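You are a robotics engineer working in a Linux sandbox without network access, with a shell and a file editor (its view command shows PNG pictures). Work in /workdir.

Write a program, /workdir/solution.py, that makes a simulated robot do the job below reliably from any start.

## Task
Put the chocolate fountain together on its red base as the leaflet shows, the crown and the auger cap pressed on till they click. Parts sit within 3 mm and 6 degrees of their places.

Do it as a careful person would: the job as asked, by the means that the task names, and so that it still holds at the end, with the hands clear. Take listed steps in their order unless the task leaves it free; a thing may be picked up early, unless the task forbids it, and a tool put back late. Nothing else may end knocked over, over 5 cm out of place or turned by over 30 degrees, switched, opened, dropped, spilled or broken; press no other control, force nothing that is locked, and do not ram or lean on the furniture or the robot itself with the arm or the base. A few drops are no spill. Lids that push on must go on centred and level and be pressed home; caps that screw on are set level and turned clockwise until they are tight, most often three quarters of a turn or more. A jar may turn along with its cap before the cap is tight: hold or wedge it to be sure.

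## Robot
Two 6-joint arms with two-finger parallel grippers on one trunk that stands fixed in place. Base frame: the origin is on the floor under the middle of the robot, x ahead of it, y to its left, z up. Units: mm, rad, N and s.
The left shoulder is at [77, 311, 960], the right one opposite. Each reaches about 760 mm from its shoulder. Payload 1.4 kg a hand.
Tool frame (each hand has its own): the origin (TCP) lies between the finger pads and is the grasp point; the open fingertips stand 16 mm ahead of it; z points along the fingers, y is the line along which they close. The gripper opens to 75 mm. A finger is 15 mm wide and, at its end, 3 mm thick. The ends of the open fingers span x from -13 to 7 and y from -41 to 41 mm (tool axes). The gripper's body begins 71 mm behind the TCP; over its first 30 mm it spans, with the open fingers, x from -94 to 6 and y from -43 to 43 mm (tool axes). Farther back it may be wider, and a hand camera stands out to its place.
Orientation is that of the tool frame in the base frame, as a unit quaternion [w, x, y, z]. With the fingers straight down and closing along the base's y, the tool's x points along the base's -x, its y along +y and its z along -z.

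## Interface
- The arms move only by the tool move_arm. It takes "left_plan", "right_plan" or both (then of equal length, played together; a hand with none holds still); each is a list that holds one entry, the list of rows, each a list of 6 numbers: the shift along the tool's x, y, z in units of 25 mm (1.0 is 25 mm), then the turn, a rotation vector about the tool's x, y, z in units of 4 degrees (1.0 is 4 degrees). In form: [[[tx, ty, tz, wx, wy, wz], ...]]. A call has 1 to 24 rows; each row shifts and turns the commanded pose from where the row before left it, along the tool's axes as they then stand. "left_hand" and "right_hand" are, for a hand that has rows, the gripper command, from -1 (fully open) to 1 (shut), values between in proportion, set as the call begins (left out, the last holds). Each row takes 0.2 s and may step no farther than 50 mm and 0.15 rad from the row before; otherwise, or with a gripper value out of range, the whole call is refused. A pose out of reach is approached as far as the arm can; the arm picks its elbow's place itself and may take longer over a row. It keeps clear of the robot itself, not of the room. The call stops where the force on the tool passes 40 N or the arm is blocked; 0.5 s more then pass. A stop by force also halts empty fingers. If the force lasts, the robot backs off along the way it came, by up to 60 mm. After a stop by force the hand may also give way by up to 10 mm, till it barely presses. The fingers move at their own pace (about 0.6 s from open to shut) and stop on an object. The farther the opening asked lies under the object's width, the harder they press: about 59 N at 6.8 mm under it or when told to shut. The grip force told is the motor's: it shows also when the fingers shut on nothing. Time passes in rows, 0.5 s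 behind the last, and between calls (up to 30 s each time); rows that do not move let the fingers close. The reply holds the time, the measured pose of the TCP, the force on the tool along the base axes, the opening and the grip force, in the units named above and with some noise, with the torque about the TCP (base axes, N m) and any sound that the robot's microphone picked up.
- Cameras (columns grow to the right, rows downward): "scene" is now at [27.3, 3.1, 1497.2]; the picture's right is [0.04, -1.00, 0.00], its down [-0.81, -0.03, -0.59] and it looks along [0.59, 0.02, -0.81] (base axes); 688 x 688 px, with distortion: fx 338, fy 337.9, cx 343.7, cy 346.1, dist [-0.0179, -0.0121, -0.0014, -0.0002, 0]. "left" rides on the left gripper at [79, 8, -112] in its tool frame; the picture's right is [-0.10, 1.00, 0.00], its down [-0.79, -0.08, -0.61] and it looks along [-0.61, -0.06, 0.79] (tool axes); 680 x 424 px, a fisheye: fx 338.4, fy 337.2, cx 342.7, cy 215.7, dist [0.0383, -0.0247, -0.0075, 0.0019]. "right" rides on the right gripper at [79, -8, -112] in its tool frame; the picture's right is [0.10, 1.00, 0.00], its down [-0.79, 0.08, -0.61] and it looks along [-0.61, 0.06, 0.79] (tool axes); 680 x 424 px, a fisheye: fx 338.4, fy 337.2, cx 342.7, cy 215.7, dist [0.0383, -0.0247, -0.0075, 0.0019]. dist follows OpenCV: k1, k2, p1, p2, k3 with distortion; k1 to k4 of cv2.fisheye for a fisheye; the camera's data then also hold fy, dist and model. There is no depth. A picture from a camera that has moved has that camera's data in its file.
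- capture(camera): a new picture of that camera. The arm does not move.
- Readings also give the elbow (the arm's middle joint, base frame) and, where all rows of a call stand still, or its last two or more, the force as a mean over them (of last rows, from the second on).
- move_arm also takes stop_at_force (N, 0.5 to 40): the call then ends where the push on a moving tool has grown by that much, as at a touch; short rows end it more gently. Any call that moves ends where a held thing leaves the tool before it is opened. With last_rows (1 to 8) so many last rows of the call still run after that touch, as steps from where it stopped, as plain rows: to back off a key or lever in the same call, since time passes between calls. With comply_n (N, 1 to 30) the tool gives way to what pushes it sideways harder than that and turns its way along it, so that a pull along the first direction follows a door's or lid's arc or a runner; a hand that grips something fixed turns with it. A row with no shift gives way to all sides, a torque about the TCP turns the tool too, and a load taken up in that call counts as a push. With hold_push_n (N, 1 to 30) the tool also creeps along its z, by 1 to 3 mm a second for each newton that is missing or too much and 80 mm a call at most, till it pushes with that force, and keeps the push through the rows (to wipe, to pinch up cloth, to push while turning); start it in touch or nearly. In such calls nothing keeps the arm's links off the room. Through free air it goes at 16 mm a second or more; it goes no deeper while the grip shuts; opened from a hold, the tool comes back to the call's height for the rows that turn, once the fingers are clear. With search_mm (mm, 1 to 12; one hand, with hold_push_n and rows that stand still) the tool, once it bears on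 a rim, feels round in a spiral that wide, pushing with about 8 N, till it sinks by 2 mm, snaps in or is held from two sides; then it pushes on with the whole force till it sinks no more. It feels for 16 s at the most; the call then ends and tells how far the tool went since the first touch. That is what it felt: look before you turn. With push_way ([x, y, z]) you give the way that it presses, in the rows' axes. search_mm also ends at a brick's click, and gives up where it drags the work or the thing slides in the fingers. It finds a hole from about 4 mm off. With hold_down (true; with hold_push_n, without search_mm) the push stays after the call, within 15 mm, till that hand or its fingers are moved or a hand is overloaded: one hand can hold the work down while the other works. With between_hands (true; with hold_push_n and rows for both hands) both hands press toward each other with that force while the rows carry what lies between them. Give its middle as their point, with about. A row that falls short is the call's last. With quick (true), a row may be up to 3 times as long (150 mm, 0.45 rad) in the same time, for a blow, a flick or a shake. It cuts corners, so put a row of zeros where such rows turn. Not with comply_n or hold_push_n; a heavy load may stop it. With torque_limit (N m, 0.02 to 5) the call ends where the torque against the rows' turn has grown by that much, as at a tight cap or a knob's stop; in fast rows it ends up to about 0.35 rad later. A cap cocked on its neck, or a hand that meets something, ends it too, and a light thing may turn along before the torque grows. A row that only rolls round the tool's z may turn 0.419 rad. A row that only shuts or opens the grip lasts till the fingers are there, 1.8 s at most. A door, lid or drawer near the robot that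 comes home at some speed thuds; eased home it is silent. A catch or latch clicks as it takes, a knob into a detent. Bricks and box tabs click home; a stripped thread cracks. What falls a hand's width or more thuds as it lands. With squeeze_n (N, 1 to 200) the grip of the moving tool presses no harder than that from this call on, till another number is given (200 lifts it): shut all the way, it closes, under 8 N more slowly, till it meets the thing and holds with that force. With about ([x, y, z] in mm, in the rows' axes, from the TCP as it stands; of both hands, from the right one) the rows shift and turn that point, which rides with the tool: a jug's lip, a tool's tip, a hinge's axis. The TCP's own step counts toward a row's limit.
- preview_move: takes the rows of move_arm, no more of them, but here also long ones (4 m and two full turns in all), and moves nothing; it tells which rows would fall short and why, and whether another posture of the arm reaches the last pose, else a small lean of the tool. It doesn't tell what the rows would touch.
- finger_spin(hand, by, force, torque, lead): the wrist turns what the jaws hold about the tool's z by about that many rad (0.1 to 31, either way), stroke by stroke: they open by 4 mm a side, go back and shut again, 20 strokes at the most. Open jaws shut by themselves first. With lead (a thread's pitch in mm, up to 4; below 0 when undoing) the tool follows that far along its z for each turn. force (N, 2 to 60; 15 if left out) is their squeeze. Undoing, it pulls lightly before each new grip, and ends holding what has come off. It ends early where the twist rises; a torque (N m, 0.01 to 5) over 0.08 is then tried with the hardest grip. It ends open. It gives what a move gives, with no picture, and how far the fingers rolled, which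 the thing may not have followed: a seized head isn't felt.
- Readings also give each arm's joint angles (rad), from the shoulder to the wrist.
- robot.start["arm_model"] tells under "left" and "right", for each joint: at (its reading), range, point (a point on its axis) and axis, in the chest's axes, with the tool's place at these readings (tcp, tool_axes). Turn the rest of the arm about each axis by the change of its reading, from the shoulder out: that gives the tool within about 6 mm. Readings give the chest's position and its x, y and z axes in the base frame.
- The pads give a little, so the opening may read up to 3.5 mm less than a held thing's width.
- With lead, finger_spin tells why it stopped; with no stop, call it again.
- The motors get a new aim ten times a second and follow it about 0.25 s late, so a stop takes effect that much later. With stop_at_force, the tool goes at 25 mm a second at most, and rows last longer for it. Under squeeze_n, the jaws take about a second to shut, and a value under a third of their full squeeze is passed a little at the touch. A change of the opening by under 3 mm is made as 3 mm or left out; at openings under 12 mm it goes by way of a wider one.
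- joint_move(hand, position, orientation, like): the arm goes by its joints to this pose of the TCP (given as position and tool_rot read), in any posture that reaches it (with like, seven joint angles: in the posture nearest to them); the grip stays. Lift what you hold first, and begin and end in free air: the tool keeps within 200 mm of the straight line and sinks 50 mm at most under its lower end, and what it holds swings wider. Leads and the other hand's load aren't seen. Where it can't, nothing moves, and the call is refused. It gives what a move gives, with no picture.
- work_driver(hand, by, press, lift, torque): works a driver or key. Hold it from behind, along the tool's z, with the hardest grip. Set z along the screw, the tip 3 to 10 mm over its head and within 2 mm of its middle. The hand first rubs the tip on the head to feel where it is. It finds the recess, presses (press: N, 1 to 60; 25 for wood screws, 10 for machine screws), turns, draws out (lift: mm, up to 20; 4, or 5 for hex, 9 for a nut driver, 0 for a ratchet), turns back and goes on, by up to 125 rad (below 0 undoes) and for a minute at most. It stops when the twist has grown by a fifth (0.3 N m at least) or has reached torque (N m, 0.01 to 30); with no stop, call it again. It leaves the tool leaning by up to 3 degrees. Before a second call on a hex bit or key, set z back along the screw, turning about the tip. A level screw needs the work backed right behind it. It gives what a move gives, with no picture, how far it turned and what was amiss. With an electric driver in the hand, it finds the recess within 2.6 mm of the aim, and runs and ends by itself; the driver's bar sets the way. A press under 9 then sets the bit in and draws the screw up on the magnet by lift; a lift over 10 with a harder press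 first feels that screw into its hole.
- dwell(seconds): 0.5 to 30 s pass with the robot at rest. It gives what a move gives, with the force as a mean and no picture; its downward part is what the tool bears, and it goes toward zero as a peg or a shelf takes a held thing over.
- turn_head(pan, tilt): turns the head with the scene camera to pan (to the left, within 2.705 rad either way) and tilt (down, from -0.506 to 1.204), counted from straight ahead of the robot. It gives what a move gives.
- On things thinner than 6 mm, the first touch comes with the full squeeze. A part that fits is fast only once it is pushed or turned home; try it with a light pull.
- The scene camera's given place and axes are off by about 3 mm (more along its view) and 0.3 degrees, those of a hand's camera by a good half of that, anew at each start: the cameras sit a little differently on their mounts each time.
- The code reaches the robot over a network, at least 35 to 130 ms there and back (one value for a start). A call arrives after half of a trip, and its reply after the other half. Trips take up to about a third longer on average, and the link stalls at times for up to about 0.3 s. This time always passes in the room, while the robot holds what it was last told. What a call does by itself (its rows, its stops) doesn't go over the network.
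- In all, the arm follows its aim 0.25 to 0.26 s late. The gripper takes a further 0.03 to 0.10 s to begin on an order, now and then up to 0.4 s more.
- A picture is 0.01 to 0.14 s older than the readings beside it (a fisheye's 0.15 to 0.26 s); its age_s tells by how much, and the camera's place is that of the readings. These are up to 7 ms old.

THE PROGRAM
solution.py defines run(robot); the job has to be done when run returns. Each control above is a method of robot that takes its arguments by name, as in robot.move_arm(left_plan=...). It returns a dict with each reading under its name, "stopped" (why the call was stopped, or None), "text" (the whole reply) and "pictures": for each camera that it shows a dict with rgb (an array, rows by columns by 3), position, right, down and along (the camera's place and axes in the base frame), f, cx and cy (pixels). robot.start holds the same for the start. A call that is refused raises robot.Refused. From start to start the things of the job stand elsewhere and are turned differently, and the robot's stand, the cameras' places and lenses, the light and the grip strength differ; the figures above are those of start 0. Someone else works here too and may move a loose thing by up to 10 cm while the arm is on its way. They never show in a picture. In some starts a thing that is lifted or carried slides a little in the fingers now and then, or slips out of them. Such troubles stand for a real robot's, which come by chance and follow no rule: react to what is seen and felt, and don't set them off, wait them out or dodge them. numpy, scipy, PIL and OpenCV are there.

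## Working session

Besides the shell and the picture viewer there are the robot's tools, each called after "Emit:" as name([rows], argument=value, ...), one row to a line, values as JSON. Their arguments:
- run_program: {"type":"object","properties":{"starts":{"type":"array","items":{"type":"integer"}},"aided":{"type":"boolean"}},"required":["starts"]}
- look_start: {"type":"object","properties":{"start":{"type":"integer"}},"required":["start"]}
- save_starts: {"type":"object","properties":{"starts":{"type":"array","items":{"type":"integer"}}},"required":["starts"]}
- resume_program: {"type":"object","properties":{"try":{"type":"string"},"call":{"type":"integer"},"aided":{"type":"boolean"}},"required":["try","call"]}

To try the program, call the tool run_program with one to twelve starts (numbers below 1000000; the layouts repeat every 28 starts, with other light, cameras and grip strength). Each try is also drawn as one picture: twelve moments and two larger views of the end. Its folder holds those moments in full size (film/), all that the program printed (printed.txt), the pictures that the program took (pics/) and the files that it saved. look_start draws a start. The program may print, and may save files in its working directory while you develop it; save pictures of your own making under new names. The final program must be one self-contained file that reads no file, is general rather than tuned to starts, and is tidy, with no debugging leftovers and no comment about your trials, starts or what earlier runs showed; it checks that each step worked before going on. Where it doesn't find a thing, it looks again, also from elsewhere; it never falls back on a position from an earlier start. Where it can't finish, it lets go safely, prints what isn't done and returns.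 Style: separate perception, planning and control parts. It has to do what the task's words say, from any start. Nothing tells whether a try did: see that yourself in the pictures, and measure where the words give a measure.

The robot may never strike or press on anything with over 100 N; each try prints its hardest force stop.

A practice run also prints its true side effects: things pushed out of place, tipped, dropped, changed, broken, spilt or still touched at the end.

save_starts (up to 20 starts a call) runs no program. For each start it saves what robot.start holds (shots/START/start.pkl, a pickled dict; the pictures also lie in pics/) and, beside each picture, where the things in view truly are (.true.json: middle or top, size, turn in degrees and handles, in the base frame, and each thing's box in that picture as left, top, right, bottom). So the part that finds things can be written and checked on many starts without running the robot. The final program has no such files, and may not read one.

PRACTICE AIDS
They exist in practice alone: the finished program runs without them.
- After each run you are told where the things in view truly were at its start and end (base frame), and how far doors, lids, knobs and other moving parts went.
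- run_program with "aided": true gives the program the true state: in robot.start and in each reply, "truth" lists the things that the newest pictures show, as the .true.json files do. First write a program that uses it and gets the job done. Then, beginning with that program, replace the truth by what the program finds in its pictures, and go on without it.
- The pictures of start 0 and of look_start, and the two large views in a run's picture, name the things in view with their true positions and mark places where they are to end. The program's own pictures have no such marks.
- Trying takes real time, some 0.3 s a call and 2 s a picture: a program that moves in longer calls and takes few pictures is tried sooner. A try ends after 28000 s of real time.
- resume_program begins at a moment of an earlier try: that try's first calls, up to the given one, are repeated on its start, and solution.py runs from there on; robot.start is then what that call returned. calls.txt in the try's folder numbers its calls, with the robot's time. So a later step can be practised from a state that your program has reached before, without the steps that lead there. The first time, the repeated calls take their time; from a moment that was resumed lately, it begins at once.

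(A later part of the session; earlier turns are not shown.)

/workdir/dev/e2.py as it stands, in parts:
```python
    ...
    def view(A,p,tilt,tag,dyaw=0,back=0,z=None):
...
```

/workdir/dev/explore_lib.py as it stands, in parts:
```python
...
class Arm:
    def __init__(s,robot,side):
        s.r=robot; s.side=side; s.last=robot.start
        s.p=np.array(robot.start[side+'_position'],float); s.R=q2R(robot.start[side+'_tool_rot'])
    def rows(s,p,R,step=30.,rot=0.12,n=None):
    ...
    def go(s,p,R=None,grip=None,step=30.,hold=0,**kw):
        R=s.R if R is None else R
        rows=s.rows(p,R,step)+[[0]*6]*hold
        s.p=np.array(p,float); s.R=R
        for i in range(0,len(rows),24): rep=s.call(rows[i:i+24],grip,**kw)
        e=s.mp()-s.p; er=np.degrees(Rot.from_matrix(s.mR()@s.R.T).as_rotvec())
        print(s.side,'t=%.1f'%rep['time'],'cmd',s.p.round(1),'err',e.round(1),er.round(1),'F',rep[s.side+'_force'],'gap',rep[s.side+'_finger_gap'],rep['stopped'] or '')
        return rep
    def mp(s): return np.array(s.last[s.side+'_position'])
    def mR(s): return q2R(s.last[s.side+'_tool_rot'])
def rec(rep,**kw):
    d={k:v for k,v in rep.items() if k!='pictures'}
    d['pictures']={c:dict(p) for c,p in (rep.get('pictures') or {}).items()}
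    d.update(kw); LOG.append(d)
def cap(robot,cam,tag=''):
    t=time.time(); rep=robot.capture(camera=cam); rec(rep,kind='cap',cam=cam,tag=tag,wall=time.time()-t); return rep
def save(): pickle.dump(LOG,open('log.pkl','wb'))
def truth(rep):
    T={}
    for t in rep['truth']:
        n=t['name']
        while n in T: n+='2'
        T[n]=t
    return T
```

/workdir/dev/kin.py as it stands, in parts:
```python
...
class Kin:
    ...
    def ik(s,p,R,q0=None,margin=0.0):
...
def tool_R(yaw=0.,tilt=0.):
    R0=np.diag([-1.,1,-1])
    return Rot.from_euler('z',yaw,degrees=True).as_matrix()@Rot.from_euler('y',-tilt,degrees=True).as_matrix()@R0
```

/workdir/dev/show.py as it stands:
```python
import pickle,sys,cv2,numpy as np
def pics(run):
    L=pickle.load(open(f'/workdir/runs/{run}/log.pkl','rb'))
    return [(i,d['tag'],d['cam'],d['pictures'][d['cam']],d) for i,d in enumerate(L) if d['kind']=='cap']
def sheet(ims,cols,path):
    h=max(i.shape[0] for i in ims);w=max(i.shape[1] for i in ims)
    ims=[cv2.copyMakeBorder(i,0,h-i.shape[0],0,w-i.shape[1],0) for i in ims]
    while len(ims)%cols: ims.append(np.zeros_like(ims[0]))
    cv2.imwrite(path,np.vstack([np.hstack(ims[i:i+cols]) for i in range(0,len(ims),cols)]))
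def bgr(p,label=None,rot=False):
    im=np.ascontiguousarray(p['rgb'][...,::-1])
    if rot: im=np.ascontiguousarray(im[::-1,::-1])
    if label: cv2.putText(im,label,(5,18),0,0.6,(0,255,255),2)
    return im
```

View /workdir/dev/a.png

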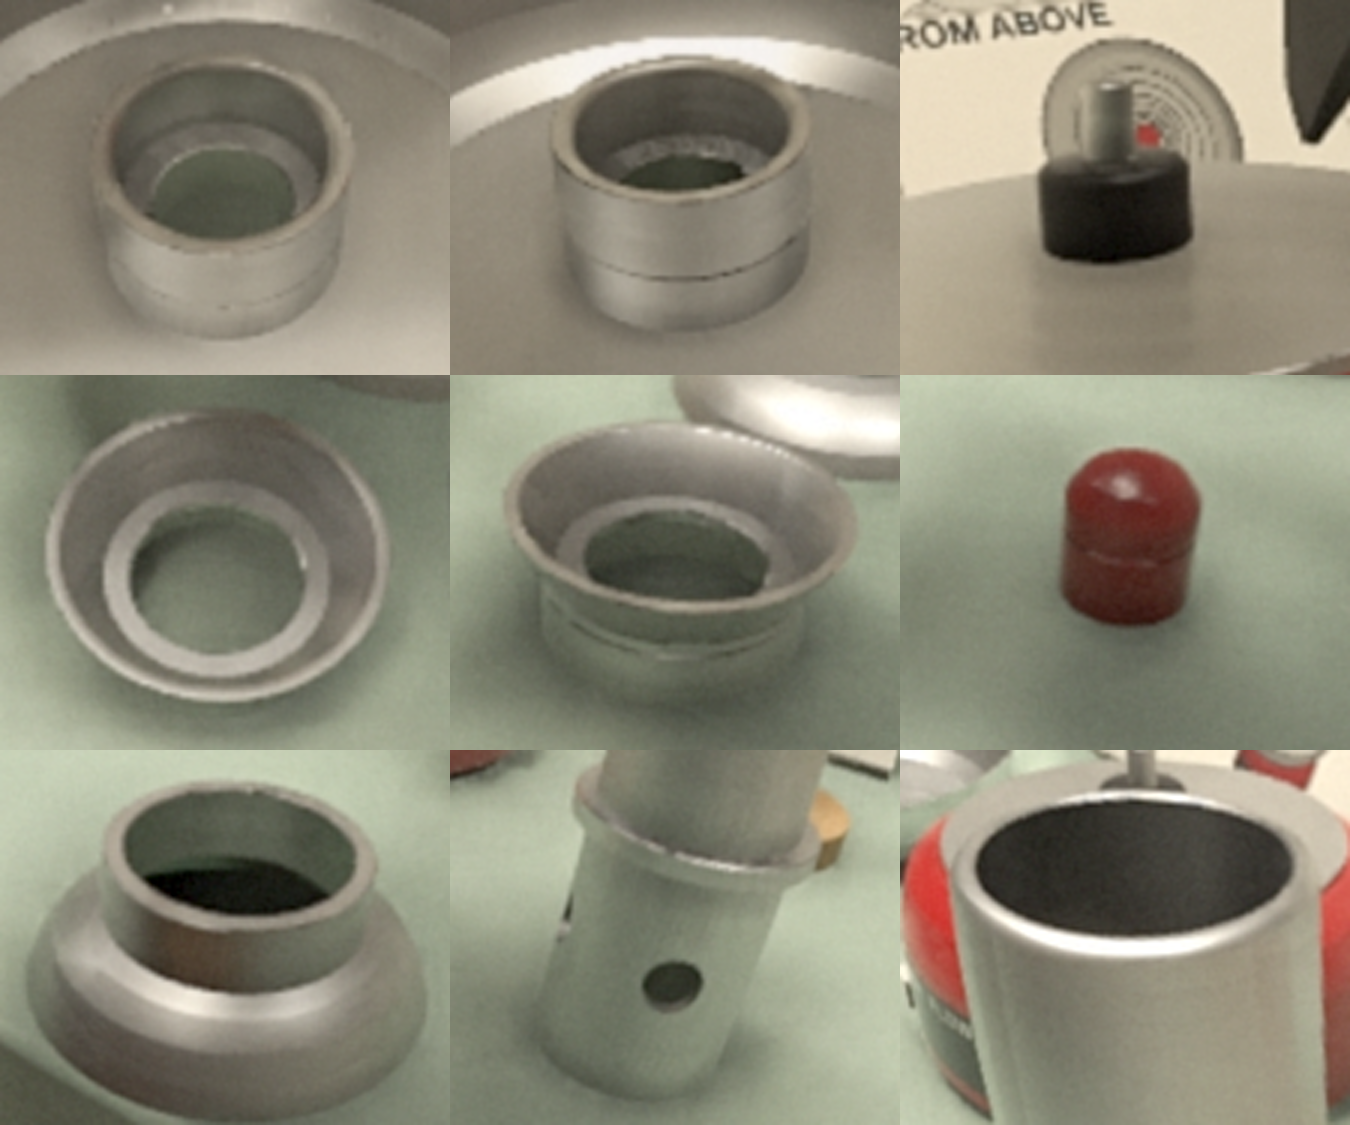

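View /workdir/dev/b.png

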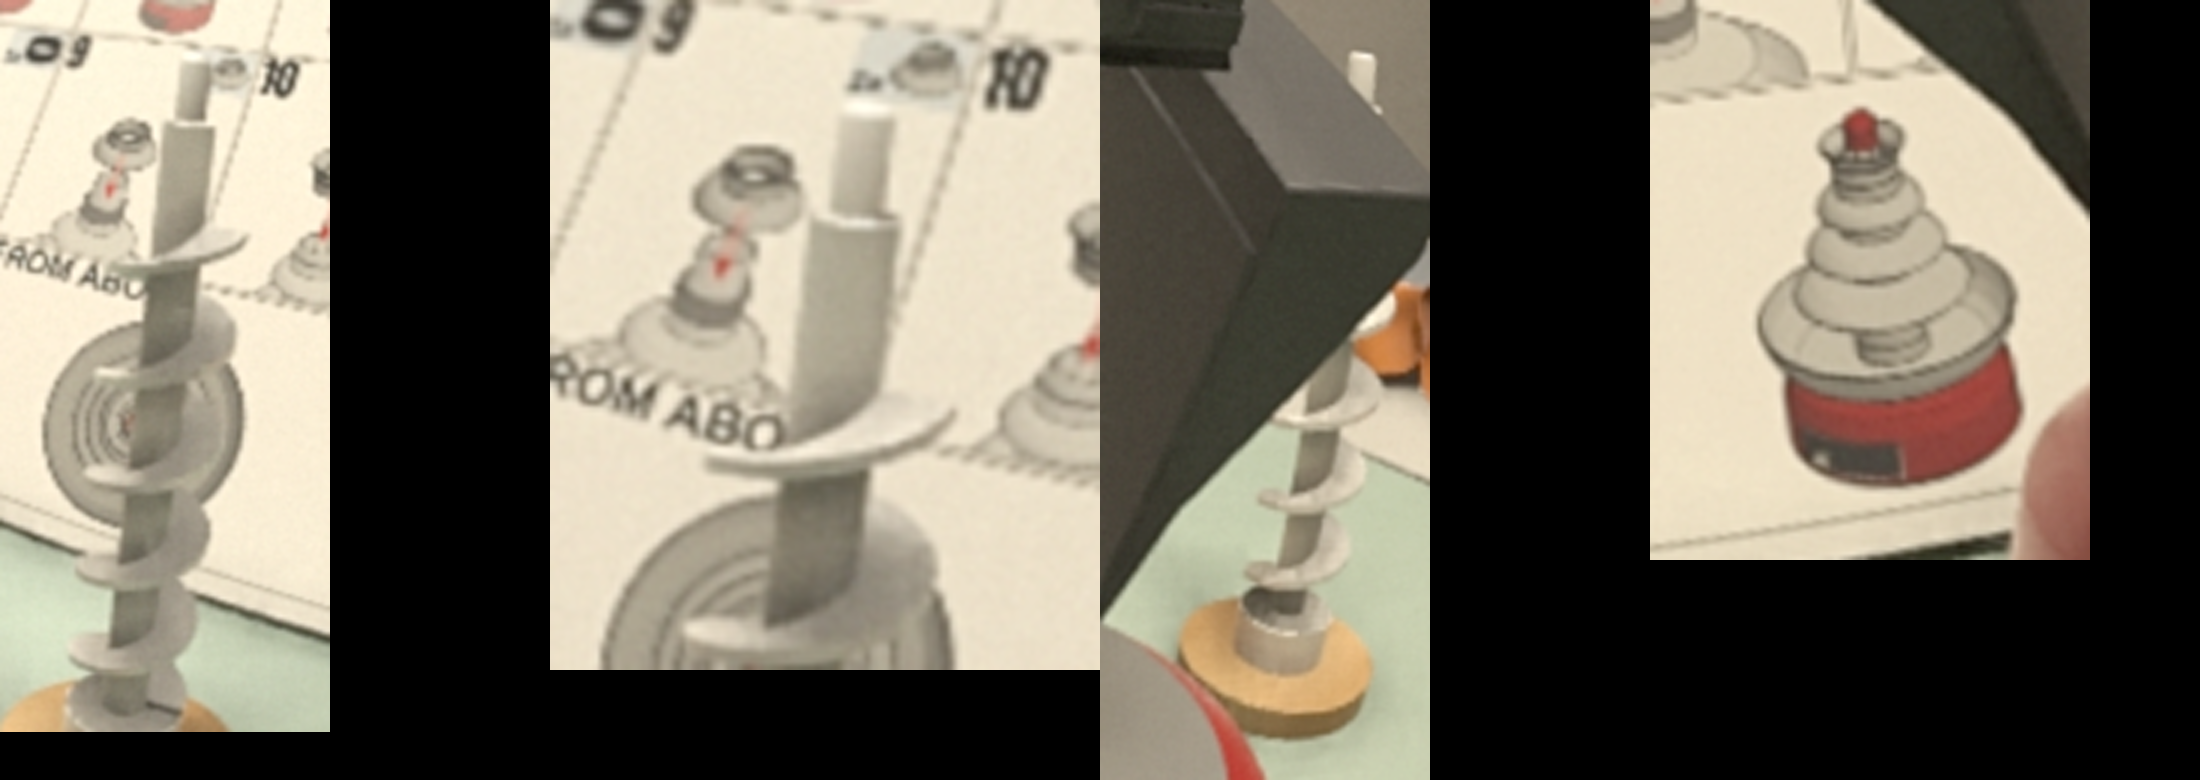

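```bash
cd /workdir
cat > dev/vis.py <<'E'
import numpy as np, cv2
from scipy.spatial.transform import Rotation
def unit(v): 
    v=np.asarray(v,float); return v/np.linalg.norm(v,axis=-1,keepdims=True)
def turn(rv): return cv2.Rodrigues(np.asarray(rv,float))[0]
def frame(R=None,p=(0,0,0)):
    T=np.eye(4)
    if R is not None: T[:3,:3]=R
    T[:3,3]=p; return T
def inv(T): return frame(T[:3,:3].T,-T[:3,:3].T@T[:3,3])
def apply(T,X): return X@T[:3,:3].T+T[:3,3]
def ortho(M):
    U,_,V=np.linalg.svd(M); return U@V
class View:
    def __init__(s,pic):
        s.pose=frame(ortho(np.array([pic['right'],pic['down'],pic['along']]).T),pic['position'])
        s.f=np.array([pic['f'],pic['fy']]); s.c=np.array([pic['cx'],pic['cy']]); s.k=np.array(pic['dist']); s.fish=pic['model']=='fisheye'
        s.rgb=pic['rgb']; s.img=cv2.GaussianBlur(s.rgb.astype(np.float32),(0,0),0.6); s._resp={}
    def pixels(s,X):
        k=s.k
        if s.fish:
            r=np.hypot(X[:,0],X[:,1])+1e-9; t=np.arctan2(r,X[:,2]); t2=t*t
            return X[:,:2]*(t*(1+t2*(k[0]+t2*(k[1]+t2*(k[2]+t2*k[3]))))/r)[:,None]*s.f+s.c
        x,y=X[:,0]/X[:,2],X[:,1]/X[:,2]; r2=x*x+y*y; g=1+r2*(k[0]+r2*(k[1]+r2*k[4]))
        return np.c_[x*g+2*k[2]*x*y+k[3]*(r2+2*x*x),y*g+k[2]*(r2+2*y*y)+2*k[3]*x*y]*s.f+s.c
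    def response(s,blur=1.0):
        if blur not in s._resp:
            im=cv2.GaussianBlur(np.sqrt(s.rgb.astype(np.float32)+8)*22,(0,0),blur)
            gx=cv2.Sobel(im,cv2.CV_32F,1,0,scale=1/8);gy=cv2.Sobel(im,cv2.CV_32F,0,1,scale=1/8)
            xx,xy,yy=(gx*gx).mean(2),(gx*gy).mean(2),(gy*gy).mean(2)
            mag=np.sqrt(xx+yy)+1e-3; sat=mag/(mag+4)
            out=[]
            for a in np.arange(12)*np.pi/12:
                c2=(xx*np.cos(a)**2+2*xy*np.cos(a)*np.sin(a)+yy*np.sin(a)**2)/mag**2
                out.append((sat*(c2**4-0.27)).astype(np.float32))
            s._resp[blur]=np.array(out)
        return s._resp[blur]
class Shape:
    "profile: rows (r,z,flag) running counter-clockwise in (r,z); flag 1 = crease that shows, 0 = shows only as outline"
    def __init__(s,rows):
        a=np.array(rows,float); s.pts=a[:,:2]; s.crease=a[:,2]
        s.a=s.pts; s.b=np.roll(s.pts,-1,0); d=s.b-s.a
        s.n=unit(np.c_[d[:,1],-d[:,0]]+1e-12)
    def outline(s,eye,step):
        rho=np.hypot(eye[0],eye[1])+1e-6; th0=np.arctan2(eye[1],eye[0]); P=[];T=[];I=[];W=[]
        for i,(r,z) in enumerate(s.pts):
            if r<0.5 or s.crease[i]<0: continue
            th=th0+np.linspace(0,2*np.pi,max(12,int(2*np.pi*r/step)),endpoint=False)
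            front=[n[0]*(rho*np.cos(th-th0)-r)+n[1]*(eye[2]-z)>0 for n in (s.n[i-1],s.n[i])]
            keep=(front[0]!=front[1])|(front[0]&(s.crease[i]>0))
            th=th[keep]; P.append(np.c_[r*np.cos(th),r*np.sin(th),np.full(len(th),z)]);T.append(np.c_[-np.sin(th),np.cos(th),0*th]);I.append(np.full(len(th),i));W.append(np.zeros(len(th)))
        for i,(a,b,n) in enumerate(zip(s.a,s.b,s.n)):
            if n[0]<0.05 or s.crease[i]<-1: continue
            c=(n[0]*a[0]+n[1]*(a[1]-eye[2]))/(n[0]*rho)
            if abs(c)>=1: continue
            m=max(1,int(np.linalg.norm(b-a)/step)); w=(np.arange(m)+.5)/m; rz=a+w[:,None]*(b-a)
            for th in (th0+np.arccos(c),th0-np.arccos(c)):
                P.append(np.c_[rz[:,0]*np.cos(th),rz[:,0]*np.sin(th),rz[:,1]]); d=unit(b-a)
                T.append(np.tile([d[0]*np.cos(th),d[0]*np.sin(th),d[1]],(m,1)));I.append(np.full(m,i));W.append(w)
        return np.vstack(P),np.vstack(T),np.concatenate(I),np.concatenate(W)
    def hides(s,P,eye,skip=1.5):
        D=eye-P; L=np.linalg.norm(D,axis=1,keepdims=True); D=D/L
        A=(D[:,:2]**2).sum(1)[:,None];B=(P[:,:2]*D[:,:2]).sum(1)[:,None];C=(P[:,:2]**2).sum(1)[:,None]
        dr,dz=(s.b-s.a).T; dz=np.where(np.abs(dz)<1e-3,1e-3,dz); k=dr/dz
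        r0=s.a[:,0]+k*(P[:,2:]-s.a[:,1]); r1=k*D[:,2:]
        qa=A-r1*r1;qb=B-r0*r1;qc=C-r0*r0; disc=qb*qb-qa*qc; root=np.sqrt(np.maximum(disc,0)); hit=np.zeros(len(P),bool)
        for sg in (-1,1):
            t=(-qb+sg*root)/np.where(np.abs(qa)<1e-12,1e-12,qa); w=(P[:,2:]+t*D[:,2:]-s.a[:,1])/dz
            hit|=((disc>0)&(t>skip)&(t<L)&(w>=0)&(w<=1)).any(1)
        return hit
def edge_peaks(view,uv,n,reach,step=0.5):
    "strength profile along normals"
    o=np.arange(-reach-1,reach+1.01,step); t=np.c_[-n[:,1],n[:,0]]; prof=0
    for k in (-1.2,0,1.2):
        g=(uv+k*t)[:,None,:]+o[None,:,None]*n[:,None,:]
        prof=prof+cv2.remap(view.img,g.astype(np.float32),None,cv2.INTER_CUBIC,borderMode=cv2.BORDER_REPLICATE)/3
    d=np.sqrt((((prof[:,2:]-prof[:,:-2])/(2*step))**2).mean(2)); o=o[1:-1]
    a,b,c=d[:,:-2],d[:,1:-1],d[:,2:]
    pk=(b>=a)&(b>c)
    return o[1:-1]+step*0.5*(a-c)/np.minimum(a-2*b+c,-1e-6)*pk, b*pk
E
cat > dev/models.py <<'E'
from vis import *
def tier(R,mid):
    return [(R,0,1)]+mid+[(22,15,1),(22,27,1),(18.7,27,1),(18.7,15,0),(R-2,0,-1)]
ROWS={
'base':[(0,0,0),(66,0,1),(70,6,0),(70,44,0),(67,53,0),(60,58,0),(56,58.5,-1),(56,60,1),(12,60,1),(12,72,1),(4,72,1),(4,84,1),(0,84,0)],
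'basin':[(13,0,0),(56,0,0),(66,6,0),(80.5,30,1),(79.5,30,-1),(64,7,1),(55,2,1),(21.5,2,1),(21.5,24,1),(18.5,24,1),(18.5,12,1),(13,12,1)],
'auger':[(0,0,0),(12,0,1),(12,14,1),(6,14,-2),(6,122,-1),(6,146,1),(4,146,1),(4,158,1),(0,158,0)],
'tower':[(18,0,1),(18,40,1),(21,40,1),(21,43,1),(18,43,1),(18,134,1),(15,134,1),(15,0,0)],
'large':tier(55,[(49,6,0),(38,12,0)]),'medium':tier(44,[(40,6,0),(32,12,0)]),'small':tier(34,[(32,6,0),(27,12,0)]),
'spacer':[(22,0,1),(22,16,1),(18.7,16,1),(18.7,0,1)],
'crown':[(22,0,1),(22,12,0),(28,24,1),(26.5,24,1),(20,13,1),(15,13,1),(15,10,0),(18.5,10,0),(18.5,0,0)],
'cap':[(0,0,0),(11,0,1),(11,15,0),(10.2,19,0),(7.8,22.4,0),(4.2,24.4,0),(0,25,0)],
'stand':[(0,0,0),(28,0,1),(28,10,1),(4,10,1),(4,22,1),(0,22,0)],
}
NAMES={'fountain base':'base','fountain basin':'basin','fountain auger':'auger','fountain tower':'tower','large tier':'large','medium tier':'medium','small tier':'small','tier spacer':'spacer','fountain crown':'crown','auger cap':'cap','peg stand':'stand'}
E
cat > dev/calib0.py <<'E'
import sys;sys.path.insert(0,'/workdir/dev')
from show import *
from models import *
import json
from scipy.spatial import ConvexHull
from kin import *
def q2R(q): return Rotation.from_quat([q[1],q[2],q[3],q[0]]).as_matrix()
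def hull(pts,grow=0):
    e=ConvexHull(pts).equations.copy(); e[:,3]-=grow; return e
def hand_hulls(gap,grow=2):
    H=[]
    for sg in(1,-1):
        g=gap/2
        H.append(hull([(x,sg*(g+y),z) for x,y,z in [(7,0,16),(-13,0,16),(7,3,16),(-13,3,16),(7,0,-71),(7,24,-50),(7,22,-71),(-50,0,-50),(-50,0,-71),(-50,24,-50),(-50,22,-71)]],grow))
    H.append(hull([(x,y,z) for x in(-94,9) for y in(-50,50) for z in(-52,-130)],grow))
    return H
def hull_hides(e,P,eye):
    a=P@e[:,:3].T+e[:,3]; b=e[:,:3]@eye+e[:,3]
    t=a/np.where(np.abs(a-b)<1e-9,1e-9,a-b)
    lo=np.where(a>b,t,0).max(1); hi=np.where(a<b,t,1).min(1)
    return np.maximum(lo,0)<np.minimum(hi,1)
def samples(view,cam,parts,shapes,hands=(),px=3.):
    out=[];Ci=inv(cam);eye=cam[:3,3]
    for j,(k,T) in enumerate(parts):
        c=apply(Ci,T[None,:3,3])[0]
        if c[2]<0.3*np.linalg.norm(c): continue
        e=apply(inv(T),eye[None])[0]
        P,D,I,W=shapes[k].outline(e,px*np.linalg.norm(c)/view.f[0])
        X=apply(T,P); uv=view.pixels(apply(Ci,X)); h,w=view.img.shape[:2]
        ok=(uv[:,0]>4)&(uv[:,0]<w-5)&(uv[:,1]>4)&(uv[:,1]<h-5)
        if view.fish: ok&=np.linalg.norm(uv-view.c,axis=1)<345
        P,D,I,W,X,uv=[a[ok] for a in(P,D,I,W,X,uv)]
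        if not len(P): continue
        ok=np.ones(len(P),bool)
        for k2,T2 in parts:
            Ti=inv(T2); ok&=~shapes[k2].hides(apply(Ti,X),apply(Ti,eye[None])[0])
        for Tt,H in hands:
            Ti=inv(Tt)
            for hh in H: ok&=~hull_hides(hh,apply(Ti,X),apply(Ti,eye[None])[0])
        t=view.pixels(apply(Ci,X+0.2*D@T[:3,:3].T))-uv; t=unit(t+1e-9)
        if ok.sum(): out.append(dict(j=j,k=k,P=P[ok],I=I[ok],W=W[ok],X=X[ok],uv=uv[ok],n=np.c_[-t[:,1],t[:,0]][ok]))
    return out
def search(view,uv,n,R,blur=1.5):
    M=view.response(blur); b=np.round(np.arctan2(n[:,1],n[:,0])/np.pi*12).astype(int)%12
    M=np.pad(M,((0,0),(R,R),(R,R))); S=np.zeros((2*R+1,2*R+1),np.float32)
    for (u,v),k in zip(np.round(uv).astype(int),b): S+=M[k,v:v+2*R+1,u:u+2*R+1]
    return S/len(uv)
def match(view,uv,n,reach):
    o,st=edge_peaks(view,uv,n,reach)
    sc=st/(st+6)*np.exp(-0.5*(o/(0.6*reach))**2); k=sc.argmax(1); i=np.arange(len(uv))
    return o[i,k],st[i,k]
def fit_cam(view,cam,parts,shapes,mount,H,sched=(8,6,4,3,2.5,2,2)):
    for reach in sched:
        S=samples(view,cam,parts,shapes,[(cam@inv(mount),H)] if H else ())
        X=np.vstack([s['X'] for s in S]);uv=np.vstack([s['uv'] for s in S]);n=np.vstack([s['n'] for s in S])
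        o,st=match(view,uv,n,reach); Xc=apply(inv(cam),X)
        J=np.array([((view.pixels(Xc+np.cross(d[3:],Xc)+d[:3])-uv)*n).sum(1)/np.abs(d).sum() for d in np.diag([.01]*3+[1e-4]*3)]).T
        x=np.zeros(6)
        for it in range(5):
            r=o-J@x; w=st**2/(st**2+16)/(1+(r/(reach/4))**2)**2
            x=np.linalg.solve((J.T*w)@J+np.diag([.02]*3+[300]*3),(J.T*w)@o)
        cam=cam@inv(frame(turn(x[3:]),x[:3]))
    return cam,float(np.mean((np.abs(o)<0.8)&(st>2.5)))
def draw(view,S,k=2,rot=True):
    im=cv2.resize((255*(view.rgb[...,::-1]/255.)**0.8).astype(np.uint8),None,fx=k,fy=k,interpolation=cv2.INTER_CUBIC)
    for s in S:
        for u in s['uv']: cv2.circle(im,tuple(np.round(((u+.5)*k-.5)*8).astype(int)),5,(255,0,255),-1,cv2.LINE_AA,3)
    return np.ascontiguousarray(im[::-1,::-1]) if rot and view.fish else im
def truth_parts(things):
    out=[]
    for t in things:
        if t['name'] in NAMES:
            out.append((NAMES[t['name']],frame(None,[t['centre'][0],t['centre'][1],t['foot_top_z'][0]])))
    if not any(k=='stand' for k,_ in out):
        for k,T in list(out):
            if k=='auger': out.append(('stand',frame(None,[T[0,3],T[1,3],730])))
    return out
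def coarse(view,cam,parts,shapes,mount,H):
    best=None
    for roll in np.radians([-6,-4,-2,0,2,4,6]):
        c=cam@frame(turn([0,0,roll]))
        S=samples(view,c,parts,shapes,[(c@inv(mount),H)],px=5)
        if not S: return None,0
        uv=np.vstack([s['uv'] for s in S]);n=np.vstack([s['n'] for s in S])
        M=search(view,uv,n,45,2.0); v,u=np.unravel_index(M.argmax(),M.shape)
        c=c@frame(turn([(v-45)/338,-(u-45)/338,0]))
        try: c,q=fit_cam(view,c,parts,shapes,mount,H)
        except ValueError: continue
        if best is None or q>best[1]: best=(c,q)
    return best or (None,0)
def load(run):
    L=pickle.load(open(f'/workdir/runs/{run}/log.pkl','rb')); out=[];last=None
    for i,d in enumerate(L):
        if d['kind']!='cap': last=d
        elif d['cam']!='scene':
            c=d['cam']; v=View(d['pictures'][c]); tool=frame(q2R(last[c+'_tool_rot']),last[c+'_position'])
            out.append(dict(i=i,tag=d['tag'],side=c,view=v,tool=tool,mount=inv(tool)@v.pose,gap=last[c+'_finger_gap'],q=np.array(last[c+'_joint angles'])[[0,1,3,4,5,6]],last=last))
    return L,out
if __name__=='__main__':
    L,O=load('005_start0'); parts=truth_parts(json.load(open('/workdir/shots/0/pics/000_scene.true.json'))['things'])
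    shapes={k:Shape(v) for k,v in ROWS.items()}; cams={};ims=[]
    for o in O:
        c,q=coarse(o['view'],o['view'].pose,parts,shapes,o['mount'],hand_hulls(o['gap']))
        if c is None: continue
        Tt=c@inv(o['mount'])
        print(o['i'],o['side'],o['tag'],round(q,2),(Tt[:3,3]-o['tool'][:3,3]).round(1),np.degrees(Rotation.from_matrix(Tt[:3,:3]@o['tool'][:3,:3].T).as_rotvec()).round(1))
        cams[o['i']]=(c,q)
    pickle.dump(cams,open('/workdir/dev/cams0.pkl','wb'))
E
time python3 dev/calib0.py
```

```text
3 right leaf 0.63 [ -9.2 -21.1  13.5] [ 0.2 -3.5  1. ]
11 right base 0.52 [12.2 -8.5 -5. ] [ 2.7 -1.5  3.7]
14 right auger 0.48 [-13.4  -0.2   8.6] [-0.5 -5.9  0.6]
16 right auger 0.42 [-0.1  4.   8.1] [-0.9 -4.4  2.1]
19 right tower 0.64 [-2.   2.5 -0.6] [ 0.5 -3.6  0.8]
21 right tower 0.56 [-2.5  2.7  5.6] [ 0.  -3.4  0.5]
24 right crown 0.55 [ 1.6  3.  -1.9] [-0.1 -2.5  1.4]
26 right crown 0.57 [0.3 2.7 5.7] [-0.4 -2.9  0.7]
28 right medium 0.56 [-0.3  1.7  3.4] [ 0.1 -2.3  1.1]
31 right small 0.62 [ 0.5  3.1 -0.8] [ 0.2 -3.6  1. ]
33 right small 0.63 [-0.8  2.   6.3] [ 0.  -3.1  0.6]
35 right spacer 0.65 [ 0.1  4.5 -2.9] [ 0.9 -2.5  1.1]
37 right spacer 0.6 [-1.9  3.   4.8] [ 0.7 -2.7  0.8]
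39 right cap 0.58 [-2.9  4.4  4.5] [ 0.2 -2.6  1. ]
44 left large 0.68 [0.7 5.4 1.9] [ 0.9  4.7 -0.1]
46 left large 0.57 [  0.2   5.2 -11.8] [ 1.1  4.8 -0.2]
48 left basin 0.36 [-4.7  2.4 -6.4] [-0.7  5.8  0.1]
50 left basin 0.38 [ -1.8   2.4 -13.6] [-0.5  6.1 -0. ]
53 left base 0.41 [ -1.6   9.3 -12. ] [ 2.8  2.9 -0.1]
55 left base 0.44 [  4.8   8.2 -20. ] [3.8 5.6 0.7]
59 left grip 0.63 [-0.5  2.8 -6. ] [ 2.1  4.6 -0. ]
62 left grip 0.62 [-0.4  3.  -6. ] [ 2.1  4.6 -0.1]
64 left grip 0.61 [-0.4  3.1 -5.8] [ 2.1  4.7 -0.1]
65 right shut 0.58 [-5.   4.1  7.6] [ 0.2 -2.9  0.1]
67 left grip 0.62 [-0.5  3.  -6.1] [ 2.1  4.6 -0.1]
68 right half 0.61 [-5.5  2.1  7.8] [-0.1 -3.8  0.4]
real	0m37.587s
user	0m37.191s
sys	0m0.508s
```

```bash
cd /workdir; cat > dev/bundle.py <<'E'
from calib0 import *
import copy
np.set_printoptions(suppress=True,linewidth=200)
def bundle(items,rows,sched,verbose=True,tiltfree=()):
    "items: list of dict(view,cam,parts(list shared by id),mount,H). refine cams, part xy, profile vertices"
    rows={k:np.array(v,float) for k,v in rows.items()}; rows0=copy.deepcopy(rows)
    Ts={}
    for it in items:
        for k,T in it['parts']: Ts.setdefault(id(T),(T,T.copy(),len(Ts)))
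    off={};n=0
    for k,v in rows.items(): off[k]=n;n+=2*len(v)
    oT=n;n+=5*len(Ts);oC=n;n+=6*len(items)
    for reach in sched:
        shapes={k:Shape(v) for k,v in rows.items()}; Js=[];os=[];ws=[];tags=[]
        for ci,it in enumerate(items):
            v=it['view'];cam=it['cam'];Ci=inv(cam)
            for s in samples(v,cam,it['parts'],shapes,it['hands'](cam),px=2.5):
                o,st=match(v,s['uv'],s['n'],reach); Xc=apply(Ci,s['X']); T=it['parts'][s['j']][1]; k=s['k']
                G=np.array([((v.pixels(Xc+.01*d)-s['uv'])*s['n']).sum(1)/.01 for d in np.eye(3)]).T
                J=np.zeros((len(o),n),np.float32); J[:,oC+6*ci:oC+6*ci+3]=G; J[:,oC+6*ci+3:oC+6*ci+6]=np.cross(Xc,G)
                Gp=G@Ci[:3,:3]@T[:3,:3]; t=oT+5*Ts[id(T)][2]; J[:,t:t+3]=Gp; J[:,t+3:t+5]=np.cross(s['P'],Gp)[:,:2]
                gr=(Gp[:,:2]*unit(s['P'][:,:2])).sum(1); gz=Gp[:,2]; i=np.arange(len(o)); m=len(rows[k])
                for I,W in((s['I'],1-s['W']),((s['I']+1)%m,s['W'])):
                    J[i,off[k]+2*I]+=gr*W; J[i,off[k]+2*I+1]+=gz*W
                px=v.f[0]/np.linalg.norm(Xc,axis=1)
                Js.append(J);os.append(o);ws.append(st**2/(st**2+16)*np.minimum(1,(px/1.5)**2));tags+= [(k,a,w>0) for a,w in zip(s['I'],s['W'])]
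        J=np.vstack(Js);o=np.concatenate(os);w0=np.concatenate(ws)
        A0=np.zeros((n,n));b0=np.zeros(n)
        def prior(idx,co,val,sig):
            a=np.zeros(n);a[idx]=co;A0[:]+=np.outer(a,a)/sig**2;b0[:]+=a*val/sig**2
        for k,v in rows.items():
            for i in range(len(v)):
                for c in(0,1):
                    fixed=(c==1 and rows0[k][i,1] in(0,)) or (c==0 and rows0[k][i,0]==0)
                    prior([off[k]+2*i+c],[1],rows0[k][i,c]-v[i,c],0.01 if fixed else 1.0)
                    j=(i+1)%len(v)
                    if rows0[k][i,c]==rows0[k][j,c]: prior([off[k]+2*i+c,off[k]+2*j+c],[1,-1],v[j,c]-v[i,c],0.02)
        for T,T0,j in Ts.values():
            d=inv(T)@T0; free=id(T) in tiltfree
            for c in range(3): prior([oT+5*j+c],[1],d[c,3],3 if free else(0.1,0.1,0.01)[c])
            for c in(3,4): prior([oT+5*j+c],[1],0,0.1 if free else 1e-5)
        for c in range(6*len(items)): prior([oC+c],[1],0,5 if c%6<3 else 0.05)
        x=np.zeros(n)
        for _ in range(3):
            r=o-J@x.astype(np.float32); w=(w0/(1+(r/(reach/3.5))**2)**2).astype(np.float32)
            A=(J.T*w)@J; x=np.linalg.solve(A+A0,(J.T*w)@o+b0)
        for k in rows: rows[k][:,:2]+=x[off[k]:off[k]+2*len(rows[k])].reshape(-1,2)
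        for T,T0,j in Ts.values(): d=x[oT+5*j:oT+5*j+5]; T[:]=T@frame(turn([d[3],d[4],0]),d[:3])
        for ci,it in enumerate(items): d=x[oC+6*ci:oC+6*ci+6]; it['cam']=it['cam']@inv(frame(turn(d[3:]),d[:3]))
        if verbose: print(reach,len(o),np.mean(np.abs(o)<0.5).round(3))
    sd=np.sqrt(np.diag(np.linalg.inv(A+A0)))
    good=(np.abs(o)<0.6)&(w0>0)
    for k,v in rows.items():
        print(k,' '.join(f'({a:.1f},{b:.1f})'+('?' if max(sd[off[k]+2*i],sd[off[k]+2*i+1])>0.4 else '') for i,(a,b,_) in enumerate(v)))
    return rows
def tile(it,shapes,key,size=330,nth=0):
    S=samples(it['view'],it['cam'],it['parts'],shapes,it['hands'](it['cam']),px=4); s=[s for s in S if s['k']==key]
    s=sorted(s,key=lambda s:-len(s['uv']))[nth]; lo,hi=s['uv'].min(0)-8,s['uv'].max(0)+8; k=size/(hi-lo).max(); c=(lo+hi)/2
    M=np.array([[-k,0,size/2+k*c[0]],[0,-k,size/2+k*c[1]]])
    im=cv2.warpAffine((255*(it['view'].rgb[...,::-1]/255.)**0.8).astype(np.uint8),M,(size,size),flags=cv2.INTER_CUBIC)
    for u in s['uv']: cv2.circle(im,tuple(np.round((M@np.r_[u,1])*8).astype(int)),7,(255,0,255),-1,cv2.LINE_AA,3)
    return im
if __name__=='__main__':
    L,O=load('005_start0'); parts=truth_parts(json.load(open('/workdir/shots/0/pics/000_scene.true.json'))['things'])
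    cams=pickle.load(open('/workdir/dev/cams0.pkl','rb')); items=[]
    for o in O:
        if o['i'] in(3,11,14,62,64,67) or o['i'] not in cams: continue
        items.append(dict(i=o['i'],view=o['view'],cam=cams[o['i']][0],parts=parts,hands=lambda cam,o=o,H=hand_hulls(o['gap']):[(cam@inv(o['mount']),H)]))
    rows=bundle(items,ROWS,(6,5,4,4,3,3,2.5,2.5,2,2,2))
    shapes={k:Shape(v) for k,v in rows.items()}; I={it['i']:it for it in items}
    pickle.dump(({i:it['cam'] for i,it in I.items()},rows,parts),open('/workdir/dev/bundle0.pkl','wb'))
    sheet([tile(I[i],shapes,k,400) for i,k in[(53,'base'),(55,'base'),(48,'basin'),(50,'basin'),(46,'large'),(28,'medium'),(33,'small'),(26,'crown'),(39,'tower'),(16,'auger'),(37,'spacer'),(39,'cap')]],4,'/workdir/dev/a.png')
E
cd dev; time python3 bundle.py
```

```text
6 25663 0.39
5 25592 0.507
4 25533 0.573
4 24452 0.595
3 25693 0.608
3 25692 0.618
2.5 25678 0.631
2.5 25677 0.635
2 25700 0.637
2 25637 0.636
2 25717 0.635
base (0.0,0.0) (65.7,0.0) (69.1,5.9)? (69.1,41.3)? (65.4,50.4) (58.5,56.0)? (55.8,58.0)? (55.8,57.9) (11.5,57.9) (11.5,70.5) (3.9,70.5) (3.9,83.3) (0.0,83.3)
basin (13.3,-0.0) (55.9,0.0)? (66.8,4.2)? (79.7,28.6) (79.5,28.6)? (63.0,9.6) (56.5,2.7) (20.6,2.7) (20.6,26.1) (18.5,26.1) (18.5,12.0) (13.3,12.0)
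auger (0.0,-0.0) (12.3,-0.0) (12.3,14.4) (5.5,14.4) (5.5,122.0)? (5.5,146.0) (3.7,146.0) (3.7,157.6) (0.0,157.6)
tower (17.4,-0.0) (17.4,42.0) (20.9,42.0) (20.9,43.8) (17.5,43.8) (17.5,133.6) (14.8,133.6) (14.8,-0.0)
large (54.8,-0.0) (49.4,5.7)? (37.8,11.4)? (21.3,14.4) (21.3,26.7) (18.3,26.7) (18.3,12.5) (53.0,-0.0)?
medium (43.7,-0.0) (40.2,5.8)? (32.1,11.8)? (21.3,14.6) (21.3,26.6) (18.2,26.6) (18.2,12.7) (42.0,-0.0)?
small (33.9,-0.0) (31.6,5.8)? (27.1,12.1)? (21.3,14.2) (21.2,26.5) (18.3,26.5) (18.3,12.3) (32.0,-0.0)?
spacer (21.8,0.0) (21.8,15.3) (18.7,15.3) (18.7,0.0)
crown (21.5,0.0) (21.5,12.3)? (27.7,23.7) (25.6,23.7) (19.2,12.8) (15.0,12.8) (15.0,12.5) (19.4,12.5) (19.4,-0.0)
cap (0.0,0.0) (10.6,0.0) (10.6,15.0)? (10.6,18.7)? (8.1,22.4) (4.1,24.2)? (0.0,25.0)?
stand (0.0,0.0) (27.6,0.0) (27.6,9.5) (4.0,9.5)? (4.0,22.0)? (0.0,22.0)?
real	0m10.992s
user	0m13.780s
sys	0m0.754s
```

View /workdir/dev/a.png

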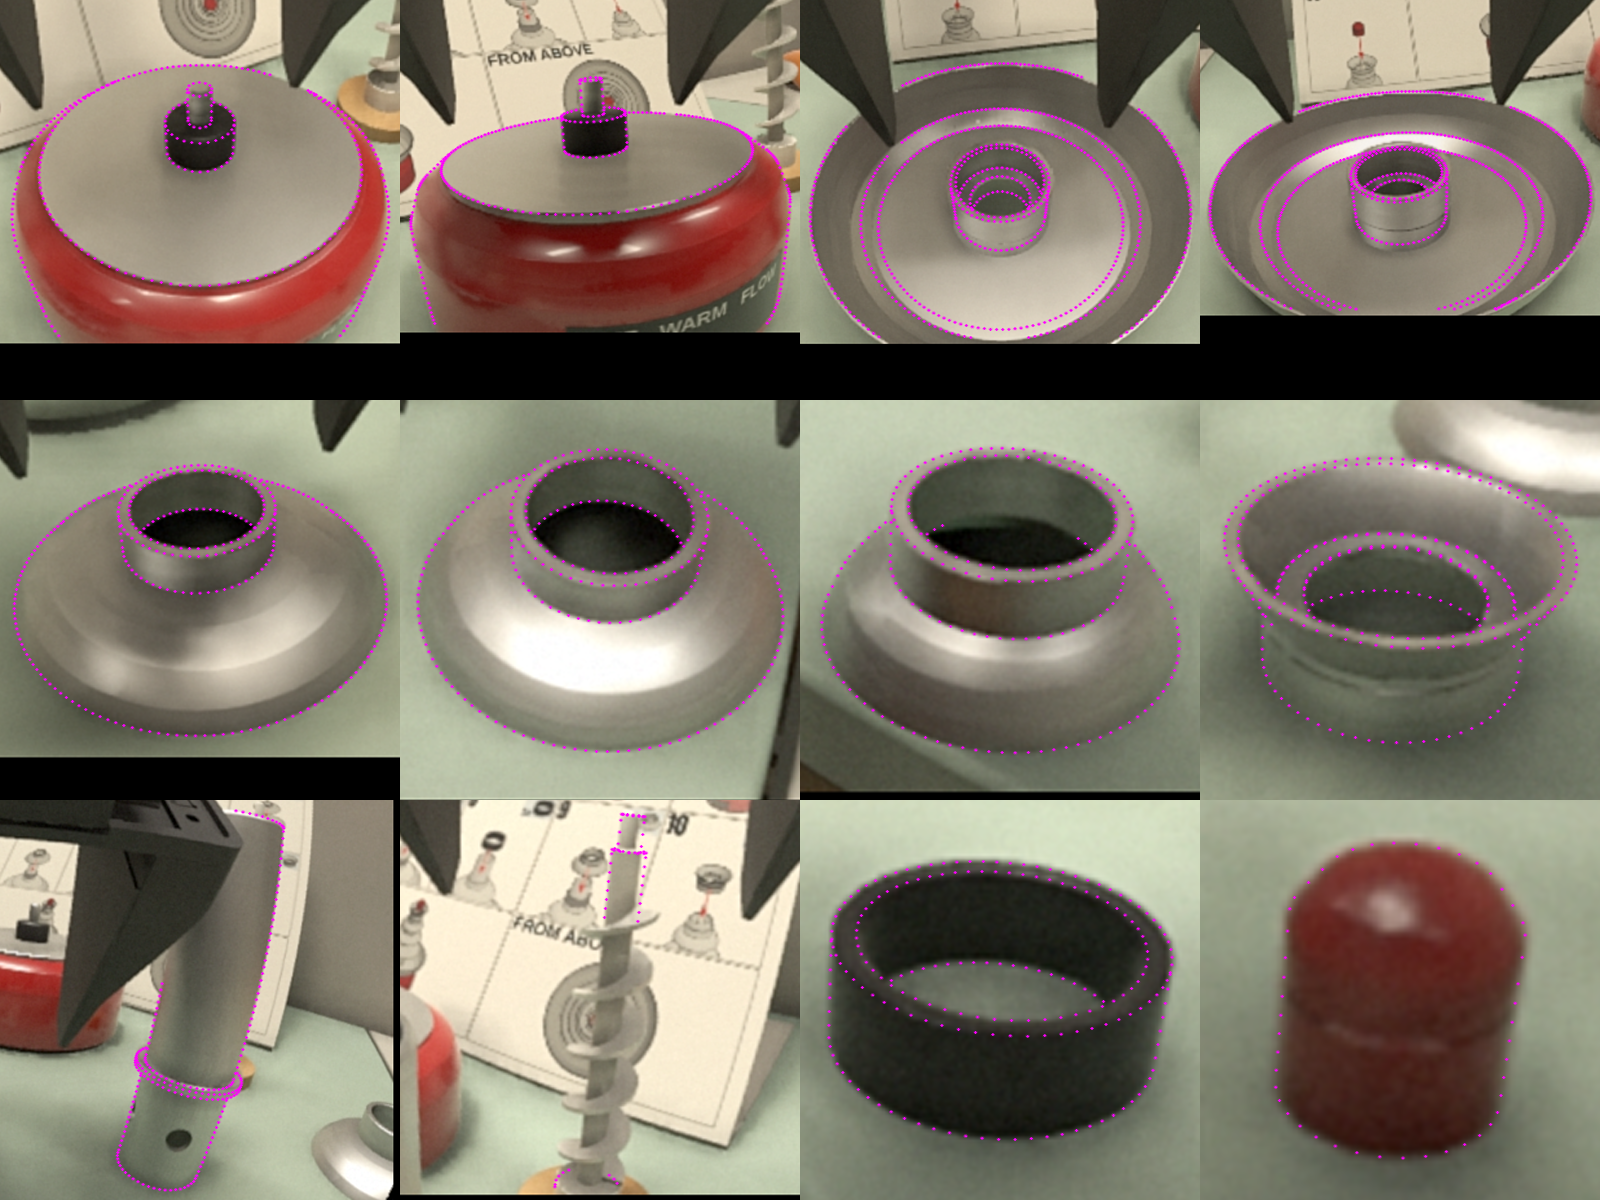

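```bash
cd /workdir; cat > dev/e3.py <<'E'
def run(robot):
    try: body(robot)
    finally: save()
def body(robot):
    rec(robot.start,kind='start')
    T=truth(robot.start)
    L=Arm(robot,'left');R=Arm(robot,'right')
    K={s:Kin(robot.start['arm_model'][s]) for s in('left','right')}
    rng=np.random.default_rng(1)
    b=np.array(T['fountain base']['centre'])
    def go(A,p,Rr):
        rep=A.go(p,Rr,hold=1)
        if 'out of reach' in rep['text']:
            print('SHORT',[l for l in rep['text'].split('\n') if 'reach' in l]); A.p=A.mp();A.R=A.mR()
    go(L,[330,450,1000],tool_R(0,25));go(R,[330,-450,1000],tool_R(0,25)); cap(robot,'scene')
    for A,sg in((L,1),(R,-1)):
        n=0
        while n<26:
            tilt=rng.uniform(0,55); p=np.array([rng.uniform(230,b[0]+20),b[1]+sg*rng.uniform(-120,330),rng.uniform(935,1000)])
            if rng.random()<.4 and p[0]<330: p[2]-=0
            yaw=np.degrees(np.arctan2(b[1]-p[1]+rng.uniform(-100,100),b[0]+30-p[0]))
            rad=np.degrees(np.arctan2(p[1]-sg*300,p[0]-60))
            if abs(yaw-rad)>60: continue
            Rr=tool_R(yaw,tilt)@Rot.from_euler('z',rng.uniform(-10,10),degrees=True).as_matrix()
            q,e=K[A.side].ik(p,Rr,margin=0.1)
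            if e>0.5 or q[2]<0.6: continue
            go(A,p,Rr);cap(robot,A.side,'r');n+=1
            if n%5==0:
                for d in ([0,8,0],[0,-8,0],[0,0,8],[0,0,-8]):
                    go(A,p+d,Rr);cap(robot,A.side,'d')
        go(A,[330,sg*450,1000],tool_R(0,25))
    for pan,tilt in((0,0.9),(0.3,1.1),(-0.3,0.8)):
        rec(robot.turn_head(pan=pan,tilt=tilt),kind='head');cap(robot,'scene')
E
cat dev/explore_lib.py dev/kin.py dev/e3.py > solution.py
```

```text
(no output)
```

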